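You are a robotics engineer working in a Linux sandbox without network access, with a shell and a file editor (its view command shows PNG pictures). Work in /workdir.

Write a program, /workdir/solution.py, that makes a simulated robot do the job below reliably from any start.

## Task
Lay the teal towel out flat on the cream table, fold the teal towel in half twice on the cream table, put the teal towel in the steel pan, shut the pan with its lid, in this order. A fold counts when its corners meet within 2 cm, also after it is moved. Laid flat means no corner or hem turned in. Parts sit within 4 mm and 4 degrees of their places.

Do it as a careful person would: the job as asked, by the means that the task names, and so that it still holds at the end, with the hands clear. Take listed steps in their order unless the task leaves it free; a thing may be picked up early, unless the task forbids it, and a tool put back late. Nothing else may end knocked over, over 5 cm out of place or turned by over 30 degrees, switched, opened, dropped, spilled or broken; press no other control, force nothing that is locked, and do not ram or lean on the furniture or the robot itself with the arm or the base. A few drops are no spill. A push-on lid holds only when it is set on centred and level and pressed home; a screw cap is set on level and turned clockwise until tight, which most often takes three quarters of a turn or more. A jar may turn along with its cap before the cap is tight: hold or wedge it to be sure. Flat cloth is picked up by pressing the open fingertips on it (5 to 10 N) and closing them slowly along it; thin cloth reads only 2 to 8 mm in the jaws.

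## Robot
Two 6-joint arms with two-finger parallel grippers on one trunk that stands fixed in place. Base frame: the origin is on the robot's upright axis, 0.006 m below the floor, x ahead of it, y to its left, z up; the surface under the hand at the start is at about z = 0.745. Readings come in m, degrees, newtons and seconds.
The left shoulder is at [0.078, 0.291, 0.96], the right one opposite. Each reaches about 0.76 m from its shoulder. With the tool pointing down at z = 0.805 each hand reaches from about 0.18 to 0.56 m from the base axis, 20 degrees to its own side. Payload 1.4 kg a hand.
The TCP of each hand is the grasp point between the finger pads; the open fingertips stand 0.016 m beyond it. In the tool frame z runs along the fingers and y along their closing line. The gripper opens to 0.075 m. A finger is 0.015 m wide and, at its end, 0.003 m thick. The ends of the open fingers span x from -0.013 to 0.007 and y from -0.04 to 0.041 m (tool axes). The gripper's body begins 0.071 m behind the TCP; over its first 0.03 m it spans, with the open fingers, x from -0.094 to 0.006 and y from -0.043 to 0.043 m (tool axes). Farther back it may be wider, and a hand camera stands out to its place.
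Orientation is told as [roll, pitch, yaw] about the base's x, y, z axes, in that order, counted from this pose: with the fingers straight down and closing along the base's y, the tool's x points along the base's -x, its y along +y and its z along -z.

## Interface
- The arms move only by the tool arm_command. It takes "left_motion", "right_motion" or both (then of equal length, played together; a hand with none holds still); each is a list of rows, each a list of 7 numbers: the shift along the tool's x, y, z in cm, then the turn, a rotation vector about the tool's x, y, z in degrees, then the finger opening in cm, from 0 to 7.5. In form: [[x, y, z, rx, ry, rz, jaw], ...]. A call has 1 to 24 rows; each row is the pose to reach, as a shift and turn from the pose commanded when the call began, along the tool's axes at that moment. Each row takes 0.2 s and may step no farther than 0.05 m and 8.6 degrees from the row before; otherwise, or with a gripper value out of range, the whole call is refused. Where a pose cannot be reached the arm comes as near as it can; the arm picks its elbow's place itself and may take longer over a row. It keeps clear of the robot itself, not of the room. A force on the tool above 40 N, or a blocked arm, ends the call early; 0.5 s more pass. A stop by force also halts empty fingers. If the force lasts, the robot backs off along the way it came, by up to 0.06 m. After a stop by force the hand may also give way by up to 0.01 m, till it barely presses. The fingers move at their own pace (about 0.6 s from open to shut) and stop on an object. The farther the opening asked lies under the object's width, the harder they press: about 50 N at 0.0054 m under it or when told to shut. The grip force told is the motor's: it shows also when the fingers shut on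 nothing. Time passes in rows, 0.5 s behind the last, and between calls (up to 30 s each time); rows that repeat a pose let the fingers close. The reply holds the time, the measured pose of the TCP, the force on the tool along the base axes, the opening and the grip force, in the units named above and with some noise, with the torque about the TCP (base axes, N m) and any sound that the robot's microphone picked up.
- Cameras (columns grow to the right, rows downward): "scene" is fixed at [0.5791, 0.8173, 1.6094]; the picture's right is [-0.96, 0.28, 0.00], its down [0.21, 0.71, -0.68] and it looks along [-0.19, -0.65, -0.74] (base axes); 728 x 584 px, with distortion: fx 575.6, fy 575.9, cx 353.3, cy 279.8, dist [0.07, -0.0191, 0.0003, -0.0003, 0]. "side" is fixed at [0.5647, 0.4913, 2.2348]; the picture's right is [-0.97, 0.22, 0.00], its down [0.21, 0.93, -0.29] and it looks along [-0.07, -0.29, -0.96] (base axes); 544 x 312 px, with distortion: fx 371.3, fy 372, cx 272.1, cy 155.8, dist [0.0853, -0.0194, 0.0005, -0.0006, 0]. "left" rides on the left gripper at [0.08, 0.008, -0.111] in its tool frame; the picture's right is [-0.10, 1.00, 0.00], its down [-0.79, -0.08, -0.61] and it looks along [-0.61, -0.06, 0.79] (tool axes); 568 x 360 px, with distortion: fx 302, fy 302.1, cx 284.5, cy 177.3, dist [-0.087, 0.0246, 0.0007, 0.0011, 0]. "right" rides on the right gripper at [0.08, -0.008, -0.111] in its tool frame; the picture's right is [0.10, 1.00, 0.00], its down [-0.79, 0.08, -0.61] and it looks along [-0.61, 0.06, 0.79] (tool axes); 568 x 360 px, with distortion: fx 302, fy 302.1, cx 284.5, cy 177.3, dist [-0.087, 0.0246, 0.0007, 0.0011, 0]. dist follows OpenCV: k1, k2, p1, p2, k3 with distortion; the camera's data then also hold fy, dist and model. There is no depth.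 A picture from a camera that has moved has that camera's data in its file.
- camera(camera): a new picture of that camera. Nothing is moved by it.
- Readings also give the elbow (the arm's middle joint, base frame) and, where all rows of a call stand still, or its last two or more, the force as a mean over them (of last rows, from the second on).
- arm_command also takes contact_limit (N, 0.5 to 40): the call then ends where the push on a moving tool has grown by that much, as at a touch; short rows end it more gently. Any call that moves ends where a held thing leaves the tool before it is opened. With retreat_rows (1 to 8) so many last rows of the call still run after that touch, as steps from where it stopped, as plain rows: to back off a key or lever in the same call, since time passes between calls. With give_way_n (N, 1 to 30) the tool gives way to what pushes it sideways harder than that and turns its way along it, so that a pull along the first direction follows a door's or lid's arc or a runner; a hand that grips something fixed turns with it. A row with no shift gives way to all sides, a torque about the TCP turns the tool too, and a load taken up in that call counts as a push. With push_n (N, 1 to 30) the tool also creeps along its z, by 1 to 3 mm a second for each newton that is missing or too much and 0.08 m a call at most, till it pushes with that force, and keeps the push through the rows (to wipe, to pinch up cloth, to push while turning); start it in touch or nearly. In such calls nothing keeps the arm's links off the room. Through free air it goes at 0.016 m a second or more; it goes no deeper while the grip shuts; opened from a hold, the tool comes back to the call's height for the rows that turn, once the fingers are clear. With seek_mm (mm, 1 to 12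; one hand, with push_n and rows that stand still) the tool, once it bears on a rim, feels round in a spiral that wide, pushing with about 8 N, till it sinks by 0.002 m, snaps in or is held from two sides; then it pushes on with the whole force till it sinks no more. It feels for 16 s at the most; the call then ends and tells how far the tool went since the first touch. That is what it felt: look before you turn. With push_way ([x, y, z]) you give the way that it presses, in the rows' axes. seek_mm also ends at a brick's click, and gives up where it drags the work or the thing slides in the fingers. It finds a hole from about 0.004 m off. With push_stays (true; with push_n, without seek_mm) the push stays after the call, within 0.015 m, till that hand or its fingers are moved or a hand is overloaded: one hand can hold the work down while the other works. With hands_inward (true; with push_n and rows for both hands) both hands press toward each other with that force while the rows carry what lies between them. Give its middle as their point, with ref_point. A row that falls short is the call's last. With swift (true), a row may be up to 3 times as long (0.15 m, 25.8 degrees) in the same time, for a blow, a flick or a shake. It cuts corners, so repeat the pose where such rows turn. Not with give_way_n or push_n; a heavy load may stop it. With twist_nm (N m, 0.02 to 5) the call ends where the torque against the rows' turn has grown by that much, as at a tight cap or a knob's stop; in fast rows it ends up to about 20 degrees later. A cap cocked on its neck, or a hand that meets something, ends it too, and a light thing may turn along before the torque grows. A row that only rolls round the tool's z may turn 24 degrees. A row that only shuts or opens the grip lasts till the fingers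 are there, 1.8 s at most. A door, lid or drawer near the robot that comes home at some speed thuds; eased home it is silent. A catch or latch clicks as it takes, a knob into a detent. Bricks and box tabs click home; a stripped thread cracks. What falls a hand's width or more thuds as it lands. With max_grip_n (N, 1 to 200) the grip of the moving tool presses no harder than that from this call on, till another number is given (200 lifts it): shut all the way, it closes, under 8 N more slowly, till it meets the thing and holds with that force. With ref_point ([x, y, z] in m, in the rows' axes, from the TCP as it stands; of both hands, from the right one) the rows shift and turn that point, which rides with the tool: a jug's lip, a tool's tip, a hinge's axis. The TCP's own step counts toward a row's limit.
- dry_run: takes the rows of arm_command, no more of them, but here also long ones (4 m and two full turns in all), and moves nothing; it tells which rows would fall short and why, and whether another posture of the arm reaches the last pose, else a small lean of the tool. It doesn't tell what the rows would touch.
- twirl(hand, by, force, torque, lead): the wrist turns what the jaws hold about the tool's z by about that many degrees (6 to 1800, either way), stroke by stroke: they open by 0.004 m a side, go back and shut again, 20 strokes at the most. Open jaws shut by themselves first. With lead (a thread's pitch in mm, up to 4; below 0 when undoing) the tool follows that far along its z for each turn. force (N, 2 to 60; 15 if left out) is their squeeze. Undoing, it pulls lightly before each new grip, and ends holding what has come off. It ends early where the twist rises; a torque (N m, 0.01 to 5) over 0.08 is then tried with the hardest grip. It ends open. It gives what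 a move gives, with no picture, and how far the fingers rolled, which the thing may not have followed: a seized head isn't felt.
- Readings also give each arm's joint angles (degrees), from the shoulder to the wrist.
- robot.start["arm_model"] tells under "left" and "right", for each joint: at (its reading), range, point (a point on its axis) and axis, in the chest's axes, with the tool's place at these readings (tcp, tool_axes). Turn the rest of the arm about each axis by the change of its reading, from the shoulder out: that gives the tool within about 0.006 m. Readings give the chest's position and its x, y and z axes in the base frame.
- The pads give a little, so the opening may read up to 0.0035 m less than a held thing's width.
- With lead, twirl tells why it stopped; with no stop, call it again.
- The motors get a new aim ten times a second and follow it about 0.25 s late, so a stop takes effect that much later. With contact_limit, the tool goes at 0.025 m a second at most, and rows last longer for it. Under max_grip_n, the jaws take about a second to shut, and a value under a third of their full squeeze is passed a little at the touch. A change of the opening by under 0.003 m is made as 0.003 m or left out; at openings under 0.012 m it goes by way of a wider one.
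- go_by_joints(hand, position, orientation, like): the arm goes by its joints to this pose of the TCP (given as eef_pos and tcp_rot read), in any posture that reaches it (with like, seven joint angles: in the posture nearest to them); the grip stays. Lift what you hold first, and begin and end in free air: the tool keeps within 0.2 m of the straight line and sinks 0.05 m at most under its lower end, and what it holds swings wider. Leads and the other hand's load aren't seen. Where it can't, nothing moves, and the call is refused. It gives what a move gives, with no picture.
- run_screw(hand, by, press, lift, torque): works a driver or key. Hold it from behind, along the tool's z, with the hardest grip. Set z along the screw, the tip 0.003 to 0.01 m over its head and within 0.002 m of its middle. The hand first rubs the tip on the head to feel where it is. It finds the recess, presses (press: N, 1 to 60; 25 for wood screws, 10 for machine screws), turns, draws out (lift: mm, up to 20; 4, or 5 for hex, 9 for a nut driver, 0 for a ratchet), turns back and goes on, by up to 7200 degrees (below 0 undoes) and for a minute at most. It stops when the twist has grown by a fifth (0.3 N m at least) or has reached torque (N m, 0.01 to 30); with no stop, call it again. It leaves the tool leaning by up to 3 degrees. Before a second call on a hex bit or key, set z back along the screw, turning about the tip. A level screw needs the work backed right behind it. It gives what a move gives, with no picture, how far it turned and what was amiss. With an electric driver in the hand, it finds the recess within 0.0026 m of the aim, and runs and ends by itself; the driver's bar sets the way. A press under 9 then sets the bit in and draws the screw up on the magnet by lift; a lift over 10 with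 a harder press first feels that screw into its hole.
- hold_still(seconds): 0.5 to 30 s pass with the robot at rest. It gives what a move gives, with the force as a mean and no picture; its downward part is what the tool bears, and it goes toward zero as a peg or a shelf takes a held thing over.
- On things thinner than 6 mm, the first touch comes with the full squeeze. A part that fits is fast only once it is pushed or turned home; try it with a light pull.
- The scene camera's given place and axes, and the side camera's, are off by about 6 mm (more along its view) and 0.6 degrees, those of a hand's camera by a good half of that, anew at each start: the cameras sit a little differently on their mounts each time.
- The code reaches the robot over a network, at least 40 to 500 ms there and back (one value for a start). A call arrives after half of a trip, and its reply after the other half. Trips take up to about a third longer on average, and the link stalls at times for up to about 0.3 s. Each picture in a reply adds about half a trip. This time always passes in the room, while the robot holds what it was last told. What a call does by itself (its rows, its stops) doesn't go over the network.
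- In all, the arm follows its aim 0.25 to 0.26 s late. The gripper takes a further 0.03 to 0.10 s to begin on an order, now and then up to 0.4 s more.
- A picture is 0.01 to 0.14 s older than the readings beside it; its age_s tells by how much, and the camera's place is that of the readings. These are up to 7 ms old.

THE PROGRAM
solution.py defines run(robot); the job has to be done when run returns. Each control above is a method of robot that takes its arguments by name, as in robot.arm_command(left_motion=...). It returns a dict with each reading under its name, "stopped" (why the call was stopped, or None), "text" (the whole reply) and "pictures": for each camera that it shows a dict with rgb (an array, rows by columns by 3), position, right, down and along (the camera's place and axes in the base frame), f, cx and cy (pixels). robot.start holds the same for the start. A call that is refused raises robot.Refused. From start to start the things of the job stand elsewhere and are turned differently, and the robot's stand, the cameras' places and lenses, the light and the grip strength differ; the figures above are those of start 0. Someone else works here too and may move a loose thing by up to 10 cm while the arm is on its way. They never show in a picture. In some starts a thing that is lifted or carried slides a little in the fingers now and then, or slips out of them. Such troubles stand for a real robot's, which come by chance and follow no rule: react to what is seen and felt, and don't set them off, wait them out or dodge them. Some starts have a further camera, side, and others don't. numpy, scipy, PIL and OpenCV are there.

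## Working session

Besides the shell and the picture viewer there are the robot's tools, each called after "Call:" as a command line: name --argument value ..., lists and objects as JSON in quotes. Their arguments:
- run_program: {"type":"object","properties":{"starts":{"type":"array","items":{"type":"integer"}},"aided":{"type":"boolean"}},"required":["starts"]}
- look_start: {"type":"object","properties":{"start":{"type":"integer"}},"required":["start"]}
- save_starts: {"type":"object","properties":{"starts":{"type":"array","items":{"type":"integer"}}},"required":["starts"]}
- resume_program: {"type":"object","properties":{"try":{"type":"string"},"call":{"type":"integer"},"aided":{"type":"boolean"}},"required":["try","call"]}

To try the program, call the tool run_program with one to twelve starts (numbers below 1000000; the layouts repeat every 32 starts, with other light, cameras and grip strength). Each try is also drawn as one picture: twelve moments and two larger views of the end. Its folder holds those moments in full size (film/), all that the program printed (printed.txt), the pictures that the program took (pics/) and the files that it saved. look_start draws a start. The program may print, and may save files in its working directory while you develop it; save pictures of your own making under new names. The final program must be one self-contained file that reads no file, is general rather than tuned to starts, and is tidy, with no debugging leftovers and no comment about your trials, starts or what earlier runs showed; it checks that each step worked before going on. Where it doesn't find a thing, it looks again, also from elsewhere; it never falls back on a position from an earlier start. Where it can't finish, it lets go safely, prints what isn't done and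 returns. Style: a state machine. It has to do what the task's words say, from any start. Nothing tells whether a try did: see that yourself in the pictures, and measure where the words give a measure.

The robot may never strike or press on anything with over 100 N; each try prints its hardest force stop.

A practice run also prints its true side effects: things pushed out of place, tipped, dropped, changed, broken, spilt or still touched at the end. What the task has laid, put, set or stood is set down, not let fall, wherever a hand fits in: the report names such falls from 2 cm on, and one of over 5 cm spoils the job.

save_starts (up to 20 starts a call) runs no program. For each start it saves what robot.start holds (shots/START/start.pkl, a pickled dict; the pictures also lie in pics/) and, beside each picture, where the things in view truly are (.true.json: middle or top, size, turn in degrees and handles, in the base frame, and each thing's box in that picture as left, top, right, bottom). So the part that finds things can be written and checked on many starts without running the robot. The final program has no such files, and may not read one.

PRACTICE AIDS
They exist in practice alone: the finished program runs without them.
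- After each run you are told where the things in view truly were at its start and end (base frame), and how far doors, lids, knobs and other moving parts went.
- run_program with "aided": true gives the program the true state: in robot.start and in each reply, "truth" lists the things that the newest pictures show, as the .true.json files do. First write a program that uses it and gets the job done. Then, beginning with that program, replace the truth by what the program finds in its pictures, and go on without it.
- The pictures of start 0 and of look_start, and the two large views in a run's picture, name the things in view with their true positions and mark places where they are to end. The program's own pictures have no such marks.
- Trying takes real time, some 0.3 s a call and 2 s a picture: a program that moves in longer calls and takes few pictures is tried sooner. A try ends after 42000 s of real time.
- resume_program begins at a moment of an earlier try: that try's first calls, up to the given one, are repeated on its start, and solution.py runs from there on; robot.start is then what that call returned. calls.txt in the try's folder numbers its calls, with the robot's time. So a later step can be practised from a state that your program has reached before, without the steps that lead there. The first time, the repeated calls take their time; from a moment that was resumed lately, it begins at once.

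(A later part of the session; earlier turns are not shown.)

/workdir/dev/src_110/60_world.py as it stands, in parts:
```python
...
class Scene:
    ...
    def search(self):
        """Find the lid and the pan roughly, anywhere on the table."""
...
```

```bash
cd /workdir && cat dev/t96.py; cat dev/t93.py; grep -n "dbg_held" -A12 dev/harness.py | head -40; for s in 65 66 67 68 69 70 71 72 74 75 76 77; do echo == $s; grep -E "took 2|held|fold2|pair" runs/113_start$s/log.txt | cut -c1-170; done
```

```text
exec(open('/workdir/dev/load.py').read())
# per call: tip z, force, opening, corners (aside, depth, z over table) from the fingertips, layers as at the first call
M=lambda v:','.join(map(str,np.round(np.asarray(v)*1000).astype(int)))
for a in sys.argv[1:]:
    run,rng=a.split(':');run=run.replace('_','_start');lo,hi=map(int,rng.split('-'));job,R=job_at(run,hi);b=job.body;z=job.scene.table_z;k=None
    for i in range(lo,hi+1):
        h=[x[:-7] for x in R.c[i][1] if 'motion' in x];C=next((np.array(x['own_corners']) for x in R.c[i][2].get('truth') or [] if 'towel' in x['name']),None)
        if not h or C is None: continue
        hand=h[-1];b.readings=R.c[i][2];p=b.pose(hand);t=b.tip(hand)
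        if k is None: k=np.argsort(C[:,2]);T=[x for x in R.c[i][2]['truth'] if 'towel' in x['name']][0];sg=np.sign((C.mean(0)-T['centre'])@p.axes[:,0])
        o=unit(p.axes[:,0]*[1,1,0])*sg;ax=np.c_[np.r_[leftward(o[:2]),0],o,UP]
        print(i,len(R.c[i][1][hand+'_motion']),M(t-UP*z),f"F{b.readings[hand+'_wrist_force'][2]:.0f} o{b.opening(hand)*1e3:.1f} r{p.axes[2,1]/DEG:.0f} |",*[M(v) for v in (C[k]-at_height(t,z))@ax])
exec(open('/workdir/dev/load.py').read())
# where the top pair ends, from the fingertips at release (along out, across to hems)
M=lambda v:','.join('%d'%x for x in np.round(np.asarray(v)*1000))
A=[]
for k in sys.argv[1:]:
 for run in runs(k):
    R=None;H=logs(run,'held2');F2=logs(run,'fold2')
    for n in [h for h in H if any(0<h-f<14 for f in F2)]:
        job,R=job_at(run,n,R);b=job.body;c=R.c
        def T(i):
            while 1:
                t=[np.array(x['own_corners']) for x in c[i][2].get('truth') or [] if 'towel' in x['name']]
                if t: return t[0]
                i-=1
        m=n
        while 'left_opening' not in c[m][2]: m-=1
        b.readings=c[m][2];hand=min(HANDS,key=b.opening);Q=T(n+4);Q=Q[np.argsort(Q[:,2]),:2]
        if spread(Q)>.06: continue
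        F=np.c_[-SIDE[hand]*job.shape.along,job.shape.across];t=b.tip(hand);D=(Q-t[:2])@F;ax=b.pose(hand).axes
        A.append(np.r_[D[2:].mean(0),D[:2].mean(0)]);print(run[9:],n,hand[0],f"t{np.arcsin(abs(ax[2,1]))/DEG:.0f} l{ax[2,0]/DEG:.0f} z{(t[2]-job.scene.table_z)*1e3:.0f}",*map(M,D),'top',M(D[2:].mean(0)),'low',M(D[:2].mean(0)))
print(M(np.mean(A,0)),'sd',M(np.std(A,0)))
== 65
     70 held ('l', 3, 48)
     108 held ('r', 1, 52)
     132 held ('l', 3, 34) ('r', 1, 51)
     165 held ('l', 3, 33) ('r', 2, 35)
   STOP 166 row 11 (left hand): the held thing left the tool
     196 held ('r', 2, 51)
     224 held ('l', 0, 31)
     248 held ('l', 0, 50) ('r', 2, 43)
     279 held ('l', 3, 37) ('r', 2, 40)
     333 held ('l', 0, 41) ('r', 1, 48)
     393 pair 5 3 [[4, -6], [0, -2]]
     404 took 2 0.0044
     404 held2 o4.4 [[41, -17, -2], [41, 0, 14]]
     411 pair 10 11 [[-3, 8], [4, 4]]
     414 fold2 left 0 -20 [463, 35] shift [0, 1] open 0.0044
     415 held2 o4.4 [[43, 1, 6], [39, 10, 11]]
== 66
     70 held ('l', 3, 47)
     98 held ('r', 1, 43)
     121 held ('l', 3, 35) ('r', 1, 50)
     153 held ('l', 3, 34) ('r', 2, 36)
     213 pair 2 13 [[-6, 0], [2, 1]]
     225 took 2 0.0038
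     225 held2 o3.8 [[34, -6, 6], [43, -4, 13]]
     232 pair 1 9 [[-9, 3], [0, 3]]
     235 fold2 left 0 -30 [477, 109] shift [0, 3] open 0.0038
     236 held2 o3.8 [[34, -5, 8], [43, 7, 11]]
     341 held ('r', 3, 168)
     369 held ('l', 1, 46)
     393 held ('l', 1, 45) ('r', 3, 41)
     424 held ('l', 1, 43) ('r', 0, 36)
     484 pair 4 1 [[4, -1], [0, 1]]
     495 took 2 0.0038
     495 held2 o3.8 [[43, -14, 1], [40, -7, 13]]
     502 pair 2 1 [[-2, 2], [0, 0]]
     505 fold2 left 0 -30 [465, 115] shift [-2, 2] open 0.0038
     506 held2 o3.8 [[45, 2, 1], [40, 7, 13]]
== 67
     88 held ('l', 0, 47)
     120 held ('r', 2, 21)
     144 held ('l', 0, 51) ('r', 1, 40)
     181 held ('r', 2, 46)
     204 held ('l', 0, 42) ('r', 2, 39)
     233 held ('l', 3, 36) ('r', 2, 40)
     303 pair 1 5 [[-4, -1], [2, -3]]
     316 took 2 0.0036
     316 held2 o3.6 [[37, -4, 2], [43, 1, 7]]
     323 pair 1 2 [[6, 6], [5, -2]]
     326 fold2 left 0 -40 [465, 107] shift [5, -2] open 0.0024
     327 held2 o2.4 [[120, -128, -143], [45, 4, 6]]
     352 held ('l', 1, 105)
     381 held ('r', 0, 41)
     404 held ('l', 2, 69) ('r', 0, 40)
     440 held ('l', 2, 114) ('r', 0, 44)
     476 held ('l', 2, 38) ('r', 0, 45)
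     524 held ('l', 2, 38) ('r', 0, 75)
     566 held ('l', 2, 25)
     594 held ('r', 0, 36)
     617 held ('l', 2, 43) ('r', 0, 40)
     649 held ('l', 2, 39) ('r', 3, 38)
     731 pair 1 4 [[3, -1], [1, -6]]
     742 took 2 0.004
     742 held2 o4.0 [[40, -15, 0], [44, 2, 10]]
     745 pair 3 None [[-1, 6], [4, 6]]
     748 fold2 left 0 -40 [473, 151] shift [3, 1] open 0.004
     749 held2 o4.0 [[42, 0, 3], [43, 10, 3]]
== 68
     68 held ('l', 3, 48)
     108 held ('r', 1, 44)
     131 held ('l', 3, 39) ('r', 1, 59)
     161 held ('l', 3, 33) ('r', 2, 39)
     221 pair 2 2 [[3, -1], [4, 1]]
     232 took 2 0.004
     232 held2 o4.0 [[39, -12, -1], [43, -7, 12]]
     235 pair 11 None [[-8, 0], [1, -2]]
     238 fold2 left 0 -40 [470, 132] shift [-3, -4] open 0.0038
     239 held2 o3.8 [[40, -13, 3], [46, 3, 11]]
     260 held ('l', 3, 148)
     288 held ('r', 0, 11)
     311 held ('l', 2, 46) ('r', 0, 12)
     363 held ('l', 2, 40)
     387 held ('l', 2, 37) ('r', 0, 39)
     432 held ('l', 1, 49) ('r', 0, 32)
     499 pair 1 1 [[7, -4], [3, 2]]
     510 took 2 0.0041
     510 held2 o4.1 [[38, -14, -2], [45, -2, 14]]
     513 pair 10 None [[-6, 0], [3, -6]]
     516 fold2 left 0 -40 [466, 134] shift [-5, -3] open 0.0025
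     517 held2 o2.5 [[87, -117, -126], [45, 2, 10]]
== 69
     68 held ('r', 1, 24)
     96 held ('l', 3, 45)
     120 held ('l', 3, 43) ('r', 1, 47)
     156 held ('l', 3, 37) ('r', 1, 63)
     185 held ('l', 0, 41) ('r', 1, 69)
     236 held ('l', 3, 35) ('r', 2, 21)
     300 pair 12 11 [[-6, 2], [3, -2]]
     311 took 2 0.0041
     311 held2 o4.1 [[35, -9, 3], [42, -2, 16]]
     318 pair 2 3 [[-5, 5], [-9, 9]]
     321 fold2 left 0 -20 [466, 38] shift [8, -9] open 0.0038
     322 held2 o3.8 [[32, -6, 8], [45, 3, 8]]
     417 held ('r', 0, 204)
     463 held ('l', 2, 41)
     488 held ('l', 2, 45) ('r', 0, 48)
     522 held ('l', 2, 42) ('r', 0, 93)
     551 held ('l', 1, 64) ('r', 0, 58)
     580 held ('l', 2, 44) ('r', 0, 57)
== 70
     70 held ('l', 3, 37)
     99 held ('r', 1, 48)
   STOP 121 row 3 (left hand): the held thing left the tool
     134 held ('l', 3, 48) ('r', 1, 45)
   STOP 162 row 3 (right hand): the held thing left the tool
     176 held ('l', 3, 45) ('r', 2, 47)
     228 held ('l', 0, 39) ('r', 1, 43)
     285 pair 6 4 [[5, -6], [-1, -1]]
     296 took 2 0.0041
     296 held2 o4.1 [[40, -19, -1], [41, 13, 14]]
     303 pair 14 12 [[0, 14], [9, 6]]
     306 fold2 left 0 -35 [465, 129] shift [3, 2] open 0.0041
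     307 held2 o4.3 [[47, -3, 7], [43, 15, 9]]
     433 held ('r', 3, 30)
     478 held ('l', 1, 39)
     503 held ('l', 1, 41) ('r', 3, 38)
     535 held ('l', 2, 40) ('r', 3, 107)
     564 held ('l', 1, 33) ('r', 0, 42)
     604 held ('l', 2, 38) ('r', 3, 43)
     663 pair 5 0 [[4, -5], [1, -1]]
     674 took 2 0.0041
     674 held2 o4.1 [[30, -22, -5], [42, 0, 10]]
     681 pair 9 7 [[0, 13], [7, 7]]
     684 fold2 left 0 -35 [465, 117] shift [3, 3] open 0.0025
     685 held2 o2.5 [[79, -155, -134], [43, 12, 12]]
== 71
     86 held ('r', 3, 44)
     114 held ('l', 0, 20)
     138 held ('l', 1, 122) ('r', 3, 34)
     170 held ('l', 1, 48) ('r', 3, 35)
     204 held ('l', 1, 45) ('r', 0, 42)
     242 held ('l', 1, 34) ('r', 0, 38)
     272 held ('l', 1, 42)
     297 held ('l', 1, 41) ('r', 3, 37)
     330 held ('l', 1, 38) ('r', 0, 41)
     371 held ('l', 2, 39) ('r', 3, 39)
   STOP 372 row 18 (right hand): the held thing left the tool
     416 held ('r', 1, 54)
     444 held ('l', 0, 30)
     475 held ('r', 3, 154)
     506 held ('l', 0, 15)
   STOP 542 row 3 (right hand): the held thing left the tool
     555 held ('l', 1, 42) ('r', 3, 36)
     587 held ('l', 1, 37) ('r', 0, 38)
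     655 pair 4 0 [[2, -3], [-3, 0]]
     667 took 2 0.0041
     667 held2 o4.1 [[44, -12, -7], [40, -3, 8]]
     674 pair 2 7 [[-4, 3], [3, 3]]
     677 fold2 left 6 -20 [467, 11] shift [0, 0] open 0.0037
     678 held2 o3.9 [[44, -2, -8], [39, 7, 4]]
== 72
     69 held ('r', 1, 27)
     93 held ('l', 0, 39) ('r', 2, 54)
     128 held ('l', 0, 67) ('r', 2, 39)
     162 held ('l', 0, 66) ('r', 1, 37)
   STOP 163 row 14 (right hand): the held thing left the tool
     192 held ('l', 0, 40)
     232 held ('r', 2, 53)
     258 held ('l', 3, 36) ('r', 2, 120)
     292 held ('l', 3, 38) ('r', 1, 34)
     321 held ('l', 0, 57) ('r', 1, 34)
     357 held ('l', 0, 42) ('r', 1, 42)
     426 pair 2 8 [[-6, 2], [3, 0]]
     437 took 2 0.0041
     437 held2 o4.1 [[33, -4, 5], [39, -2, 17]]
     444 pair 4 3 [[0, -1], [-1, 2]]
     447 fold2 left 0 -40 [470, 122] shift [-1, -1] open 0.0027
     448 held2 o2.7 [[58, -39, -45], [39, 4, 9]]
     481 held ('l', 0, 130)
     510 held ('r', 2, 40)
     533 held ('l', 0, 41) ('r', 2, 40)
     578 held ('l', 0, 34) ('r', 1, 52)
   STOP 587 row 8 (right hand): the held thing left the tool
== 74
   STOP 42 row 4 (left hand): the held thing left the tool
     85 held ('l', 3, 51)
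     112 held ('r', 1, 36)
     135 held ('l', 3, 42) ('r', 1, 36)
     166 held ('l', 3, 40) ('r', 2, 43)
     222 pair 12 11 [[4, -1], [-6, 7]]
     233 took 2 0.0035
     233 held2 o3.5 [[50, -14, 9], [39, -7, 13]]
     240 pair 13 12 [[1, 3], [13, -35]]
     243 fold2 left 0 -35 [442, 50] shift [2, -4] open 0.0027
     244 held2 o2.7 [[19, -200, -114], [41, -1, 9]]
     263 held ('l', 3, 33)
     290 held ('r', 1, 36)
     314 held ('l', 3, 26) ('r', 1, 36)
     345 held ('l', 3, 26) ('r', 2, 44)
     382 held ('l', 3, 13) ('r', 2, 40)
     422 held ('l', 3, 48)
     484 held ('r', 1, 44)
     507 held ('l', 0, 36) ('r', 1, 111)
     541 held ('l', 0, 36) ('r', 1, 59)
     575 held ('l', 3, 40) ('r', 1, 133)
     610 held ('l', 3, 40) ('r', 1, 38)
     642 held ('l', 3, 37) ('r', 2, 43)
== 75
     67 held ('r', 3, 50)
     94 held ('l', 2, 24)
     118 held ('l', 1, 38) ('r', 3, 40)
     149 held ('l', 1, 36) ('r', 0, 41)
   STOP 199 row 1 (right hand): the held thing left the tool
     212 held ('l', 2, 43) ('r', 3, 47)
     272 pair 6 4 [[2, -1], [-2, 2]]
     283 took 2 0.0041
     283 held2 o4.1 [[33, -21, -8], [39, -6, 8]]
     290 pair 0 11 [[-9, 2], [1, 0]]
     293 fold2 left 6 -20 [469, 19] shift [-2, 0] open 0.0037
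     294 held2 o3.7 [[16, -19, 17], [41, 3, 1]]
     440 held ('r', 0, 82)
     467 held ('l', 3, 39)
     490 held ('l', 3, 38) ('r', 1, 38)
   STOP 520 row 1 (right hand): the held thing left the tool
     534 held ('l', 3, 36) ('r', 2, 51)
     601 pair 5 1 [[2, 0], [-2, 1]]
     613 took 2 0.0036
     613 held2 o3.6 [[31, -19, -16], [40, -2, -1]]
     620 pair 6 7 [[-3, 4], [3, -3]]
     623 fold2 left 12 -15 [464, -28] shift [-2, -2] open 0.0034
     624 held2 o3.6 [[40, -2, -16], [38, 15, -14]]
== 76
     68 held ('r', 1, 27)
     95 held ('l', 0, 5)
     119 held ('l', 0, 8) ('r', 1, 96)
   STOP 152 row 1 (left hand): the held thing left the tool
   STOP 163 row 1 (left hand): the held thing left the tool
     195 held ('l', 3, 36) ('r', 1, 100)
     230 held ('l', 3, 37) ('r', 1, 30)
     264 held ('l', 3, 35) ('r', 2, 44)
     339 pair 1 3 [[-2, -2], [1, 0]]
     350 took 2 0.004
     350 held2 o4.0 [[35, -11, 1], [40, -8, 7]]
     357 pair 1 1 [[3, 3], [0, 2]]
     360 fold2 left 0 -40 [461, 131] shift [1, -3] open 0.004
     361 held2 o4.0 [[39, 0, 2], [44, 5, 10]]
     380 held ('l', 3, 156)
     409 held ('r', 1, 42)
     433 held ('l', 3, 47) ('r', 1, 42)
     460 held ('l', 3, 43) ('r', 2, 62)
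   STOP 514 row 1 (right hand): the held thing left the tool
     529 held ('l', 0, 39) ('r', 1, 44)
     601 pair 1 9 [[-5, -6], [2, 0]]
     612 took 2 0.0038
     612 held2 o3.8 [[34, -4, 8], [39, 0, 14]]
     619 pair 6 1 [[0, 6], [2, 2]]
     622 fold2 left 0 -40 [458, 112] shift [2, -2] open 0.0034
     623 held2 o3.4 [[35, -2, -2], [41, 7, 10]]
== 77
     69 held ('l', 3, 47)
     96 held ('r', 1, 36)
   STOP 128 row 3 (left hand): the held thing left the tool
     142 held ('l', 3, 37) ('r', 1, 37)
     172 held ('l', 3, 34) ('r', 2, 42)
     230 pair 4 11 [[-8, 3], [2, 2]]
     241 took 2 0.0043
     241 held2 o4.3 [[32, 8, 1], [40, 4, 15]]
     248 pair 4 2 [[-1, 2], [-1, 4]]
     251 fold2 right 0 -35 [459, -107] shift [4, -4] open 0.0043
     252 held2 o4.5 [[32, 4, 1], [41, -6, 9]]
     375 held ('r', 2, 158)
     404 held ('l', 0, 44)
     428 held ('l', 0, 43) ('r', 2, 49)
     460 held ('l', 3, 43) ('r', 2, 55)
   STOP 461 row 12 (left hand): the held thing left the tool
     491 held ('r', 2, 59)
     519 held ('l', 0, 57)
     543 held ('l', 3, 124) ('r', 1, 24)
     574 held ('l', 3, 25) ('r', 2, 115)
     607 held ('l', 0, 49) ('r', 2, 55)
     642 held ('l', 0, 39) ('r', 2, 70)
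```

```bash
cd /workdir && cat > dev/t98.py <<'E'
import re,glob,sys,collections
for k in sys.argv[1:]:
  o=[]
  for f in sorted(glob.glob(f'/workdir/runs/{k}_*/log.txt')):
    t=open(f).read()
    for m in re.finditer(r'held2 o(\S+) (\[\[.*?\]\])\n(?:.*\n){0,4}?.*fold2 (\w+) (\S+) (\S+) \[(\d+), (\S+)\].*\n.*held2 o(\S+) (\[\[.*?\]\])',t):
        e=eval(m[9]);lost=max(abs(x[1]) for x in e)>30
        o.append(f"{m[3][0]}{m[5]}/{m[7]}"+("X" if lost else ""))
  if o: print(k,len(o),sum('X' in x for x in o),*o)
E
python3 dev/t98.py $(seq -f %03g 80 113); diff dev/src_110/80_job.py src/80_job.py | head -90
```

```text
111 1 0 l-40/162
112 1 0 l-40/162
113 18 5 l-20/35 l-30/109 l-30/115 l-40/107X l-40/151 l-40/132 l-40/134X l-20/38 l-35/129 l-35/117X l-20/11 l-40/122X l-35/50X l-20/19 l-15/-28 l-40/131 l-40/112 r-35/-107
39c39
<     MENDABLE_SPREAD = 0.032
---
>     MENDABLE_SPREAD = 0.026
123c123
<         return State.TIDY if gap < self.MENDABLE_SPREAD and self.tidied < 2 else self.begin_anew()
---
>         return State.TIDY if gap < self.MENDABLE_SPREAD and self.tidied < 2 and not self.in_pan() else self.begin_anew()
395c395
<         """Lay one end of the doubled towel on the other, which the free hand watches."""
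---
>         """Lay one end of the doubled towel on the other."""
399,402d398
< 
<         def lower_corner(near):
<             return self.outline([scene.without_walls(body.look(other))], 1.5 * CLOTH).corner(-out - inward, near, 0.11)
< 
406,407c402
<         scene.view(other, corners[1, -grip.end] + 0.03 * out, 0.3)
<         corner, edge = hands.take_end(grip, corner, out)
---
>         hands.take_end(grip, corner, out)
409,419c404,406
<         # How far the other end follows a short pull tells how deep the fingers hold the towel.
<         before, start = lower_corner(corners[1, -grip.end]), body.tip(hand)[:2]
<         taut = (start + out * 0.04, 0.02, angle, grip.TILT)
<         hands.carry_end(grip, [(start, 0.025, angle, grip.TILT), taut], 0.5)
<         depth = (edge + lower_corner(before) - before - body.tip(hand)[:2]) @ out
<         dbg("fold2", hand, round(grip.lean / DEG), tilt, mm(target), "depth", mm(depth), "aside", mm((start - corner) @ inward), "open", body.opening(hand))
<         if not 0.007 < depth < 0.0215:
<             hands.drop_end(hand, out)
<             raise StepFailed("the fingers hold too much or too little of the end")
<         top = (target + inward * grip.FROM_CORNER + out * 0.3, 0.21, angle, 0)
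<         hands.carry_end(grip, [taut, (0.7 * taut[0] + 0.3 * top[0], 0.11, angle, 20), top], 0.5)
---
>         start, top = body.tip(hand)[:2], target + inward * grip.FROM_CORNER + out * 0.3
>         hands.carry_end(grip, [(start, 0.025, angle, grip.TILT), (start + out * 0.04, 0.02, angle, grip.TILT),
>                                (0.7 * start + 0.3 * top + out * 0.03, 0.11, angle, 20), (top, 0.21, angle, 0)], 0.5)
422,424c409,421
<         goal = target + inward * ((start - corner) @ inward + (lower_offset - upper_offset) / 2 + 0.004) + out * (depth - 0.013)
<         hands.carry_end(grip, [top] + [(goal + out * way, height, angle, share * tilt) for way, height, share in
<                                        ((0.128, 0.14, 0.6), (0.048, 0.07, 1), (0.013, 0.04, 1), (0, 0.024, 1))], 0.4)
---
> 
>         def descent(*steps):
>             goal = grip.letting_go(target + inward * (lower_offset - upper_offset) / 2, out)
>             return [(goal + out * way, height, angle, share * tilt) for way, height, share in steps]
> 
>         hands.carry_end(grip, [(top, 0.21, angle, 0), *descent((0.128, 0.14, 0.6), (0.055, 0.075, 1))], 0.4)
>         # The last of the way goes by this hand's own camera, which errs as its fingers do.
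>         before = target
>         with suppress(StepFailed):
>             seen = self.outline([scene.without_walls(body.look(hand))], 1.6 * CLOTH).corner(-out - inward, target, 0.035)
>             target = seen if length(seen - target) < 0.018 else target
>         dbg("fold2", hand, round(grip.lean / DEG), tilt, mm(target), "shift", mm([(target - before) @ -out, (target - before) @ -inward]), "open", body.opening(hand))
>         hands.carry_end(grip, descent((0.048, 0.07, 1), (0.013, 0.04, 1), (0, 0.024, 1)), 0.4)
428c425
<         self.covered, self.tidied = [target, target + inward * lower_offset], 0
---
>         self.covered, self.tidied = [before, before + inward * lower_offset], 0
438,440c435
<         if not self.bundle.tidy(self.end, self.laid):
<             return self.begin_anew()
<         return State.CHECK_PAN if self.in_pan() else State.INSPECT
---
>         return State.INSPECT if self.bundle.tidy(self.end, self.laid) else self.begin_anew()
474c469
<         self.laid, self.folds, self.tidied = goal, 2, 0
---
>         self.laid, self.folds = goal, 2
485c480
<         if outside(pan, OUTER_HALF, shape.outline.cells).max() > 0 or not 0.024 < shape.outline.area < 0.038:
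---
>         if outside(pan, OUTER_HALF, shape.outline.cells).max() > 0 or not shape.is_neat(2):
```

```bash
cd /workdir && cat > dev/t98.py <<'E'
import re,glob,sys,collections
for k in sys.argv[1:]:
  o=[]
  for f in sorted(glob.glob(f'/workdir/runs/{k}_*/log.txt')):
    for blk in open(f).read().split('FOLD_AGAIN')[1:]:
        blk=re.split(r'INSPECT|RECOVER',blk)[0]
        h=re.findall(r'held2 o(\S+) (\[\[.*?\]\])',blk);m=re.search(r'fold2 (\w+) (\S+) (\S+) \[(\d+), (\S+)\]',blk)
        if len(h)<2 or not m: continue
        e=eval(h[-1][1]);lost=max(abs(x[1]) for x in e)>30
        o.append(f"{m[1][0]}{m[3]}/{m[5]}"+("X" if lost else ""))
  if o: print(k,len(o),sum('X' in x for x in o),*o)
E
python3 dev/t98.py $(seq -f %03g 80 113) | cut -c1-330; grep -n "def dbg_held" -A8 dev/*.py | cut -c1-260; python3 dev/t96.py 113_67:314-327 113_68:508-517 113_70:672-685 113_72:435-448 113_74:231-244
```

```text
082 13 1 r-10/22 l-30/106X l-30/116 r-35/-122 l-35/128 l-35/126 l-30/101 r-40/-133 l-30/135 l-30/135 l-30/117 l-30/107 r-40/-133
098 15 0 l-40/175 l-40/176 l-40/185 l-40/145 l-20/41 l-40/196 l-20/8 l-35/150 l-35/144 l-40/169 l-40/130 l-20/5 l-20/4 l-40/164 l-40/165
099 14 1 l-40/190 l-35/166 l-20/4 l-20/6X l-15/4 r-40/-149 l-20/77 l-35/139 l-35/134 l-35/142 l-20/47 r-40/-150 l-40/168 r-20/-37
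100 1 0 l-40/203
107 1 0 l-40/190
108 1 0 l-40/190
109 1 0 l-40/190
110 15 2 l-10/-14 l-15/3 l-30/113X l-20/28 l-15/37 l-40/172 r-30/-106 l-40/150 l-30/107 l-35/195 l-30/132 l-30/123 l-30/127 l-30/125X l-40/148
111 1 0 l-40/162
112 1 0 l-40/162
113 18 5 l-20/35 l-30/109 l-30/115 l-40/107X l-40/151 l-40/132 l-40/134X l-20/38 l-35/129 l-35/117X l-20/11 l-40/122X l-35/50X l-20/19 l-15/-28 l-40/131 l-40/112 r-35/-107
dev/job.py:80:def dbg_held(hand,out):
dev/job.py-81-    if 'towel' not in TRUTH: return dbg('held2',JOB.body.opening(hand))
dev/job.py-82-    c=true_corners()-JOB.body.tip(hand);ax=JOB.body.pose(hand).axes;k=np.argsort(length(c))
dev/job.py-83-    if length(c[k[2]])>.1: k=k[:2];JOB.two=k[np.argsort(-c[k]@ax[:,2])]
dev/job.py-84-    dbg('held2',f"o{JOB.body.opening(hand)*1000:.1f}",mm(-c[JOB.two]@ax))
dev/job.py-85-
dev/job.py-86-
dev/job.py-87-def dbg_pair(corner,out,side,a,low):
dev/job.py-88-    t=''
314 3 420,370,13 F1 o3.6 r-27 | -433,29,2 -435,20,7 4,37,15 3,44,21
315 1 420,373,17 F-1 o3.6 r-25 | -433,40,2 -436,32,7 6,36,16 5,43,23
316 1 420,373,22 F-2 o3.6 r-25 | -434,40,2 -436,32,7 4,37,22 2,43,29
317 15 414,467,205 F-4 o2.4 r-0 | -362,65,2 -354,63,8 73,64,3 0,42,211
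318 8 426,159,134 F0 o75.0 r11 | 10,70,2 13,62,8 249,-295,3 189,-244,211
320 24 468,54,125 F2 o75.0 r1 | -2,51,2 -1,59,8 -3,487,3 20,411,211
321 2 469,56,51 F0 o75.0 r-0 | -1,49,2 0,57,8 -6,485,3 18,410,211
323 2 469,54,123 F-2 o75.0 r0 | -2,51,2 -1,59,8 -6,487,3 17,412,211
324 15 278,-337,262 F2 o75.0 r0 | 468,116,2 476,113,8 899,51,3 821,40,211
325 21 427,181,71 F0 o2.4 r36 | -76,45,2 -68,44,8 176,115,2 -5,43,74
327 7 424,125,22 F1 o2.4 r35 | -22,48,2 -14,46,8 190,122,2 -7,44,29
508 8 419,317,5 F13 o5.0 r-29 | -426,16,3 -420,26,6 9,41,9 9,42,22
509 3 420,315,13 F0 o4.1 r-28 | -423,24,3 -417,33,6 15,35,10 11,43,24
510 1 421,319,22 F-1 o4.1 r-27 | -427,25,3 -421,35,6 12,38,14 8,45,33
511 15 405,453,205 F-1 o3.4 r-0 | -325,55,3 -319,64,6 5,46,200 -2,44,218
512 6 457,93,140 F1 o75.1 r-24 | -30,21,3 -41,18,6 -266,253,202 -261,250,220
514 21 277,-338,272 F0 o75.1 r-1 | 492,103,3 499,110,6 816,34,202 810,34,220
515 18 421,195,73 F-0 o2.5 r36 | -67,42,3 -61,50,6 155,86,3 -8,45,80
517 7 420,148,23 F0 o2.5 r37 | -34,42,3 -28,51,6 170,88,3 -8,45,30
672 8 418,234,6 F15 o4.5 r-30 | -423,29,2 9,39,2 -417,36,8 0,42,24
673 2 414,232,14 F-2 o4.1 r-27 | -421,39,2 17,30,4 -415,46,8 0,44,28
674 1 418,233,23 F-1 o4.1 r-27 | -422,38,2 17,30,8 -416,45,8 5,42,32
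675 18 410,441,204 F-1 o3.4 r-0 | -333,58,2 10,45,198 -327,64,8 -5,43,214
676 7 418,131,138 F-0 o74.9 r11 | 26,45,2 202,-250,198 36,43,8 192,-239,214
678 22 465,64,130 F0 o74.9 r0 | 2,42,2 16,385,198 -5,49,8 18,370,214
679 2 467,65,52 F1 o74.9 r-0 | 3,42,2 18,385,198 -3,48,8 20,370,214
681 2 466,62,123 F-0 o74.9 r0 | 3,45,2 19,388,198 -4,51,8 21,373,214
682 15 276,-337,269 F1 o74.9 r0 | 469,114,2 806,50,198 476,120,8 790,50,214
683 18 418,190,74 F0 o2.5 r32 | -82,47,2 174,83,2 -76,54,8 -12,45,80
685 7 420,135,22 F1 o2.5 r32 | -39,42,2 204,79,2 -32,48,8 -17,43,27
435 8 421,316,4 F12 o5.8 r-29 | -424,26,3 7,33,5 -427,24,8 10,38,22
436 3 416,317,16 F0 o4.1 r-28 | -424,37,3 8,34,19 -427,35,8 12,39,30
437 1 420,317,20 F-1 o4.1 r-27 | -423,44,3 6,33,22 -426,42,8 10,39,34
438 15 413,456,203 F-2 o3.7 r-0 | -333,68,3 1,33,203 -336,67,8 -3,38,218
439 6 454,99,139 F0 o75.1 r-24 | -29,2,3 -257,249,203 -26,1,8 -258,242,218
441 9 479,56,134 F-0 o75.1 r-0 | 7,66,3 33,401,203 8,63,8 28,397,218
442 2 480,56,57 F1 o75.1 r-0 | 8,66,3 35,401,203 9,63,8 30,397,218
444 2 478,55,128 F-1 o75.1 r0 | 6,67,3 34,402,203 7,64,8 29,398,218
445 15 277,-337,277 F2 o75.1 r-0 | 486,114,3 811,31,203 482,113,8 808,36,218
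446 18 431,190,76 F0 o2.7 r37 | -68,41,3 45,57,33 -71,40,8 -9,39,81
448 7 431,139,25 F2 o2.7 r37 | -17,42,3 59,59,19 -20,41,8 -9,38,32
231 8 411,220,5 F14 o3.5 r-29 | 20,46,4 -423,37,5 -418,25,9 15,36,11
232 3 407,220,14 F-1 o3.5 r-28 | 21,47,13 -423,47,5 -417,35,9 13,39,20
233 1 412,221,24 F-1 o3.5 r-27 | 17,50,25 -423,44,5 -418,32,9 13,39,32
234 18 404,425,208 F-3 o2.7 r-0 | -36,2,13 -376,42,4 -338,54,8 -1,38,220
235 8 414,119,130 F-2 o74.9 r11 | 136,-233,13 -10,77,4 21,51,8 185,-243,220
237 24 450,-1,123 F0 o74.9 r0 | 45,390,13 3,50,4 -9,88,8 9,425,220
238 2 452,0,47 F2 o74.9 r-0 | 44,390,13 5,49,4 -8,87,8 8,424,220
240 2 451,-1,120 F1 o74.9 r-0 | 43,390,13 4,50,4 -9,88,8 7,425,220
241 16 279,-337,267 F2 o74.9 r0 | 737,4,13 409,101,4 448,106,8 778,34,220
242 21 405,120,73 F-0 o2.7 r32 | 220,11,28 -71,42,4 -33,54,8 -1,39,85
244 7 402,65,23 F-0 o2.7 r31 | 230,18,36 -16,45,4 21,57,8 -4,40,35
```

```bash
cd /workdir; for k in 098 099 110 113; do echo $k $(cat runs/${k}_*/printed.txt | grep -c "too much or too little") $(cat runs/${k}_*/printed.txt | grep -c "both layers"); done; cat dev/z_lib.py | head -60; cat dev/z6.py
```

```text
098 0 0
099 0 0
110 0 0
113 0 0
MAX_T=9000;STOP_AT=('recover','fetch_lid','grab','stow','unfold')
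def nudge(job,hand,spot,shift,force=3,h=.006,jaw=.01,tr=lambda t:None):
    body,H=job.body,job.hands;grip=H.grip_pose(hand,spot,bearing(spot-SHOULDER[hand][:2]))
    body.go_to(hand,grip.shifted(UP*(h+.04)),jaw);body.sink(hand,grip,jaw,(h+.02,h+.008,h))
    push=dict(push_n=force,push_way=(-grip.axes[2]).tolist()) if force else {}
    if force: body.play({hand:[(None,jaw)]*3},**push)
    start=body.tip(hand);z0=start[2]-job.scene.table_z
    for _ in range(2):
        miss=at_height(shift-(body.tip(hand)-start)[:2],0);a=body.aimed_pose(hand)
        body.play({hand:[(a.shifted(miss*s),jaw) for s in (.25,.5,.75,1)]},**push)
    went=body.tip(hand)-start
    H.ease_off(hand,grip.p[2]+h+.04,jaw)
    return f"f{force} z{z0*1000:.0f} went {mm(went)}"
def pairs(job,out,side,k):
    c=true_corners()[k];return np.c_[c[:,:2]@side,c[:,:2]@out,c[:,2]-job.scene.table_z]
def trial(job,hand,out,side,n,inset,shift,**kw):
    job.body.look('scene');c=true_corners();k=np.argsort(-c[:,:2]@out)[:n];k=k[np.argsort(c[k,2])];a=pairs(job,out,side,k)
    t=nudge(job,hand,c[k[-1],:2]-inset[0]*side-inset[1]*out,shift[0]*side+shift[1]*out,**kw);job.body.look(hand);b=pairs(job,out,side,k)
    f=lambda m:' '.join(','.join(map(str,v)) for v in mm(m))
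    print(f"~{ROBOT.n} in{mm(inset)} sh{mm(shift)} {t} | moved {f((b-a)[:,:2])} | now {f(b-np.r_[b[0,:2],0])} G{spread(b[:,:2])*1000:.0f}")
def scoop(job,hand,out,side,tilt,force,deep=.025,rows=10,fc=.048,n=2,close=False,lean=0,jaw=JAW_OPEN,pic=False):
    b,H,z=job.body,job.hands,job.scene.table_z;g=EndGrip(hand,int(np.sign(np.cross(np.r_[side,0],np.r_[out,0])[2])),lean*DEG,0)
    b.look('scene');c=true_corners();k=np.argsort(-c[:,:2]@out)[:n];k=k[np.argsort(c[k,2])];a=pairs(job,out,side,k);edge=c[k,:2].mean(0)-fc*side
    P=lambda s,h=0,j=jaw,t=tilt:finger_pose(at_height(edge+out*s,z+h),g.axes(bearing(out),t),out,j)
    if not H.fits(hand,P(.012),jaw): print('~nofit',hand,tilt,b.reaches(hand,P(.012)));return
    b.go_to(hand,P(.012,.08),jaw);b.sink(hand,P(.012),jaw,(.025,.012,.005,0));push=dict(push_n=force or 2,push_way=(-P(0).axes[2]).tolist())
    b.play({hand:[(None,jaw)]*4},**push);off=b.aimed_pose(hand).p-P(.012).p
    def st():
        p=b.pose(hand);f=min((p.to_base(TIP+[0,s*(b.opening(hand)/2+.003),0]) for s in (1,-1)),key=lambda q:q[2]);F=np.array(b.readings[hand+'_wrist_force']);m=pairs(job,out,side,k)
        return f"| s{(f[:2]-edge)@out*1000:.0f} z{(f[2]-z)*1000:.0f} F{F[:2]@out:.0f},{F[2]:.0f} mv{mm((m-a)[:,1])} z{mm(m[:,2])}"
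    o=st().split(' mv')[0];b.play({hand:[(P(s).shifted(off),jaw) for s in np.linspace(.012,-deep,rows+1)[1:]]},**(push if force else {}));o+=st()
    if pic: b.look(hand)
    if close:
        b.play({hand:[(P(-deep-.004*s,.025*s,jaw*(1-s)).shifted(off),jaw*(1-s)) for s in np.linspace(0,1,9)[1:]]},max_grip_n=40);b.wait(.5);p=b.pose(hand)
        o+=st()+f" o{b.opening(hand)*1000:.1f} d{mm(-(true_corners()[k]-b.tip(hand))@p.axes[:,2])}"
        if pic: b.look(hand)
        b.play({hand:[(P(-deep*.5,.008+.017*s,.04*(1-s)),.04*(1-s)) for s in (1,.6,.3,0)]+[(P(.02,.008,.04),.04)]},.2)
    else: b.play({hand:[(P(-deep,.003),jaw),(P(.015,.003),jaw)]},.2)
    b.move({hand:[(P(.02,.08),jaw)]},.5);b.look(hand)
    print(f"~{ROBOT.n} {hand[0]} t{tilt} f{force}",o.replace(', ',','),'after',mm((pairs(job,out,side,k)-a)[:,1]))
def bite(job,hand,tag,way,fc=.048,force=6):
    b,H,z=job.body,job.hands,job.scene.table_z;end=int(SIDE[hand]);g=EndGrip(hand,end,0,0)
    b.look('scene');c=true_corners();o=np.argsort(-end*c[:,1]);k=o[:2][np.argsort(c[o[:2],2])];out=unit((c[o[:2]].mean(0)-c[o[2:]].mean(0))[:2]);side=-end*leftward(out)
    a=pairs(job,out,side,k);corner=c[k,:2].mean(0);spot=at_height(corner-fc*side,z)
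    edge=H.hover(hand,tip_pose(spot,g.axes(bearing(out),0)),1.4*CLOTH).edge(out,spot[:2])
    W=np.vstack([way[0][:3]]+[np.linspace(p[:3],q[:3],q[3]+1)[1:] for p,q in zip(way,way[1:])])
    rows=[(finger_pose(at_height(edge+out*s/1e3,z),g.axes(bearing(out),t),out,j/1e3),j/1e3) for s,j,t in W];grip,jaw=rows[0]
    if not H.fits(hand,grip,jaw): print('~nofit');return
    push=dict(push_way=(-grip.axes[2]).tolist(),max_grip_n=40)
    b.go_to(hand,grip.shifted(UP*.04),jaw);b.sink(hand,grip,jaw,(.025,.012,0));b.play({hand:[(None,jaw)]*4},push_n=force,**push);off=b.aimed_pose(hand).p-grip.p
    ok=b.play({hand:[(p.shifted(off),j) for p,j in rows[1:]]},push_n=force+6,**push);t=b.tip(hand)
    if not ok: b.play({hand:[(None,b.opening(hand)/2),(None,0),(None,0)]},push_n=force+6,**push)
    H.ease_off(hand,rows[-1][0].p[2]+.025);b.move({hand:[(b.aimed_pose(hand).shifted(at_height(out*.022,0)),0)]},.4);b.look(hand)
    c2=true_corners();d=-(c2[k]-b.tip(hand))@b.pose(hand).axes[:,2];op=b.opening(hand);dep=(edge+(c2-c)[o[2:],:2].mean(0)-b.tip(hand)[:2])@out
    H.drop_end(hand,out);b.look('scene');m=pairs(job,out,side,k)
    print(f"~{ROBOT.n} {hand[0]} {tag} {ok} was{mm(a[1]-a[0])} s{(t[:2]-edge)@out*1e3:.0f} z{(t[2]-z)*1e3:.0f} o{op*1e3:.1f} H{mm(d)} d{mm(dep)} now{mm(m[1]-m[0])}".replace(', ',','))
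WAYS=dict(a=[(12,75,28),(-22,0,28,8)],b=[(12,38,28),(-7,34,28,3),(-17,0,28,5)],c=[(12,38,28),(-7,34,28,3),(-14,13,28,4),(-14,13,28,1),(-17,28,28,2),(-28,28,28,3),(-32,0,28,4)],
  d=[(12,44,20),(-7,42,20,3),(-20,0,20,6)],e=[(12,36,38),(-12,30,38,3),(-22,0,38,5)])
def squeeze(job,hang=False):
    B,H,b=job.bundle,job.hands,job.body;place=job.laid;grip=min((g for h in HANDS for g in B.grips(h,job.end,place)),key=lambda g:abs(g.lean));hand=grip.hand;out=heading(grip.angle(place))
Bundle.FULL=.003
def _f(self):
    for h in (1,1): squeeze(self,h)
    return State.STOW
def after(job,name,nxt):
    return _f(job) if name=='fold_again' and job.folds==2 else nxt
```

```bash
cd /workdir && python3 dev/t91.py 113 | cut -c1-230; cat dev/t91.py; cat dev/t92.py
```

```text
113_65 432 t l e-1 f1 l0 c o11.7 21 > 16 | -4,8 -1,-1 -20,4 | -2,8 2,-4 -13,0
113_65 464 t l e-1 f1 l0 c o10.3 16 > 15 | -2,8 3,-4 -12,-1 | 0,3 6,-7 -9,-7
113_65 499 s r e-1 f-1 l0 c0 o18.9 15 > 17 | 0,2 7,-8 -9,-8 | 2,3 5,-8 -10,-8
113_66 276 s r e-1 f-1 l-5 c5 o12.5 15 > 18 | 2,10 -3,13 -12,4 | 4,-14 3,2 -7,0
113_66 522 t l e-1 f1 l0 c o9.6 21 > 16 | -2,4 -4,5 -20,8 | 0,2 0,-1 -15,4
113_66 575 s r e-1 f1 l0 c20 o12.5 16 > 17 | 0,2 1,-1 -15,3 | 1,0 1,-7 -14,-6
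113_69 360 s r e-1 f-1 l0 c0 o12.0 15 > 14 | 6,-4 0,3 -9,-7 | -3,13 -6,11 -12,4
113_70 323 t l e-1 f1 l0 c o11.9 23 > 14 | -8,9 -9,1 -23,6 | -3,6 -2,-7 -14,-2
113_70 376 s r e-1 f-1 l-15 c20 o10.1 15 > 14 | -2,6 0,-7 -13,-4 | -3,4 -4,-1 -10,-7
113_71 695 t r e-1 f-1 l0 c o15.1 19 > 20 | 1,7 -2,2 -18,7 | -1,7 -19,7 -3,1
113_75 310 t l e-1 f1 l5 c o10.9 23 > 20 | 0,10 -7,7 -21,6 | -4,13 -8,7 -19,8
113_75 342 t r e-1 f1 l0 c o14.3 20 > 14 | -4,12 -8,6 -19,6 | 5,3 5,-6 -6,-5
113_75 375 s r e-1 f-1 l0 c0 o18.9 14 > 16 | 4,4 4,-5 -7,-5 | -6,13 -8,11 -14,8
113_75 642 s r e-1 f-1 l0 c0 o13.8 18 > 12 | -4,6 3,-2 -15,2 | -2,0 1,5 -11,3
113_76 662 s r e-1 f-1 l-10 c10 o11.0 15 > 23 | -2,2 -4,0 -14,-1 | -8,11 -13,19 -14,10
113_77 268 t r e1 f1 l0 c o10.3 16 > 16 | 2,2 2,6 -11,-4 | 1,2 1,7 -10,-4
113_77 300 s r e1 f1 l0 c20 o9.4 16 > 21 | 2,2 2,7 -10,-5 | 10,-6 5,1 -3,-18
import re,sys,glob,numpy as np
# corner offsets (along, across) from L1 before and after each stow or tidy
M=lambda v:' '.join('%d,%d'%tuple(x) for x in v)
for k in sys.argv[1:]:
  for f in sorted(glob.glob(f'/workdir/runs/{k}_*/log.txt')):
    pre=g=None
    for l in open(f):
        if m:=re.search(r'stack .*true (\d+) (\[.*\])',l): pre=np.array(eval(m[2]))[:,::-1];G=m[1]
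        if m:=re.search(r"(\d+) (stow|tidy) CornerGrip\(hand='(.).*end=(-?1), facing=(-?1).*lean=(-?\d+)\)(.*)",l): g=f"{m[1]} {m[2][0]} {m[3]} e{m[4]} f{m[5]} l{m[6]} c{(m[7].split() or [''])[-1]}"
        if m:=re.search(r'took o([\d.]+)',l): o=m[1]
        if (m:=re.search(r'off o\S+ GAP (\d+) (\[\[.*?\]\])',l)) and g and pre is not None:
            q=np.array(eval(m[2]))[:,1::-1]
            if int(G)<40: print(f.split('/')[3].replace('start',''),g,'o'+o,G,'>',m[1],'|',M(pre[1:]-pre[0]),'|',M(q[1:]-q[0]))
            g=None;pre=q;G=m[1]
exec(open('/workdir/dev/load.py').read())
# crops round the true corners, with the truth projected by the calibrated camera
ims=[]
for a in sys.argv[1:]:
    run,rng=a.split(':');run=run.replace('_','_start');lo,hi=map(int,rng.split('-'));job,R=job_at(run,hi)
    for p in pics(R,job.body,lo,hi):
        C=np.array(R.truth['towel']['own_corners']);px=p.project(C);ok=(px>0).all(1)&(px<p.rgb.shape[1::-1]).all(1)
        if not ok.any(): continue
        c=px[ok][length(px[ok]-p.middle).argmin()];im=cv2.warpAffine(p.rgb,np.array([[3,0,165-3*c[0]],[0,3,165-3*c[1]]]),(330,330))
        for q in px[ok]: cv2.circle(im,tuple(np.round(165+3*(q-c)).astype(int)),2,(255,0,0),-1)
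        cv2.putText(im,f"{run[9:]} {p.n} {p.name[0]}",(4,14),0,.5,(0,0,0),1);ims.append(im);print(run,p.n,p.name,np.round(1000*(p.camera.p-C[ok][0])),np.round(p.posture/DEG) if p.name in HANDS else '')
while len(ims)%4: ims.append(0*ims[0])
cv2.imwrite('dev/t.png',np.vstack([np.hstack(ims[i:i+4]) for i in range(0,len(ims),4)])[...,::-1])
```

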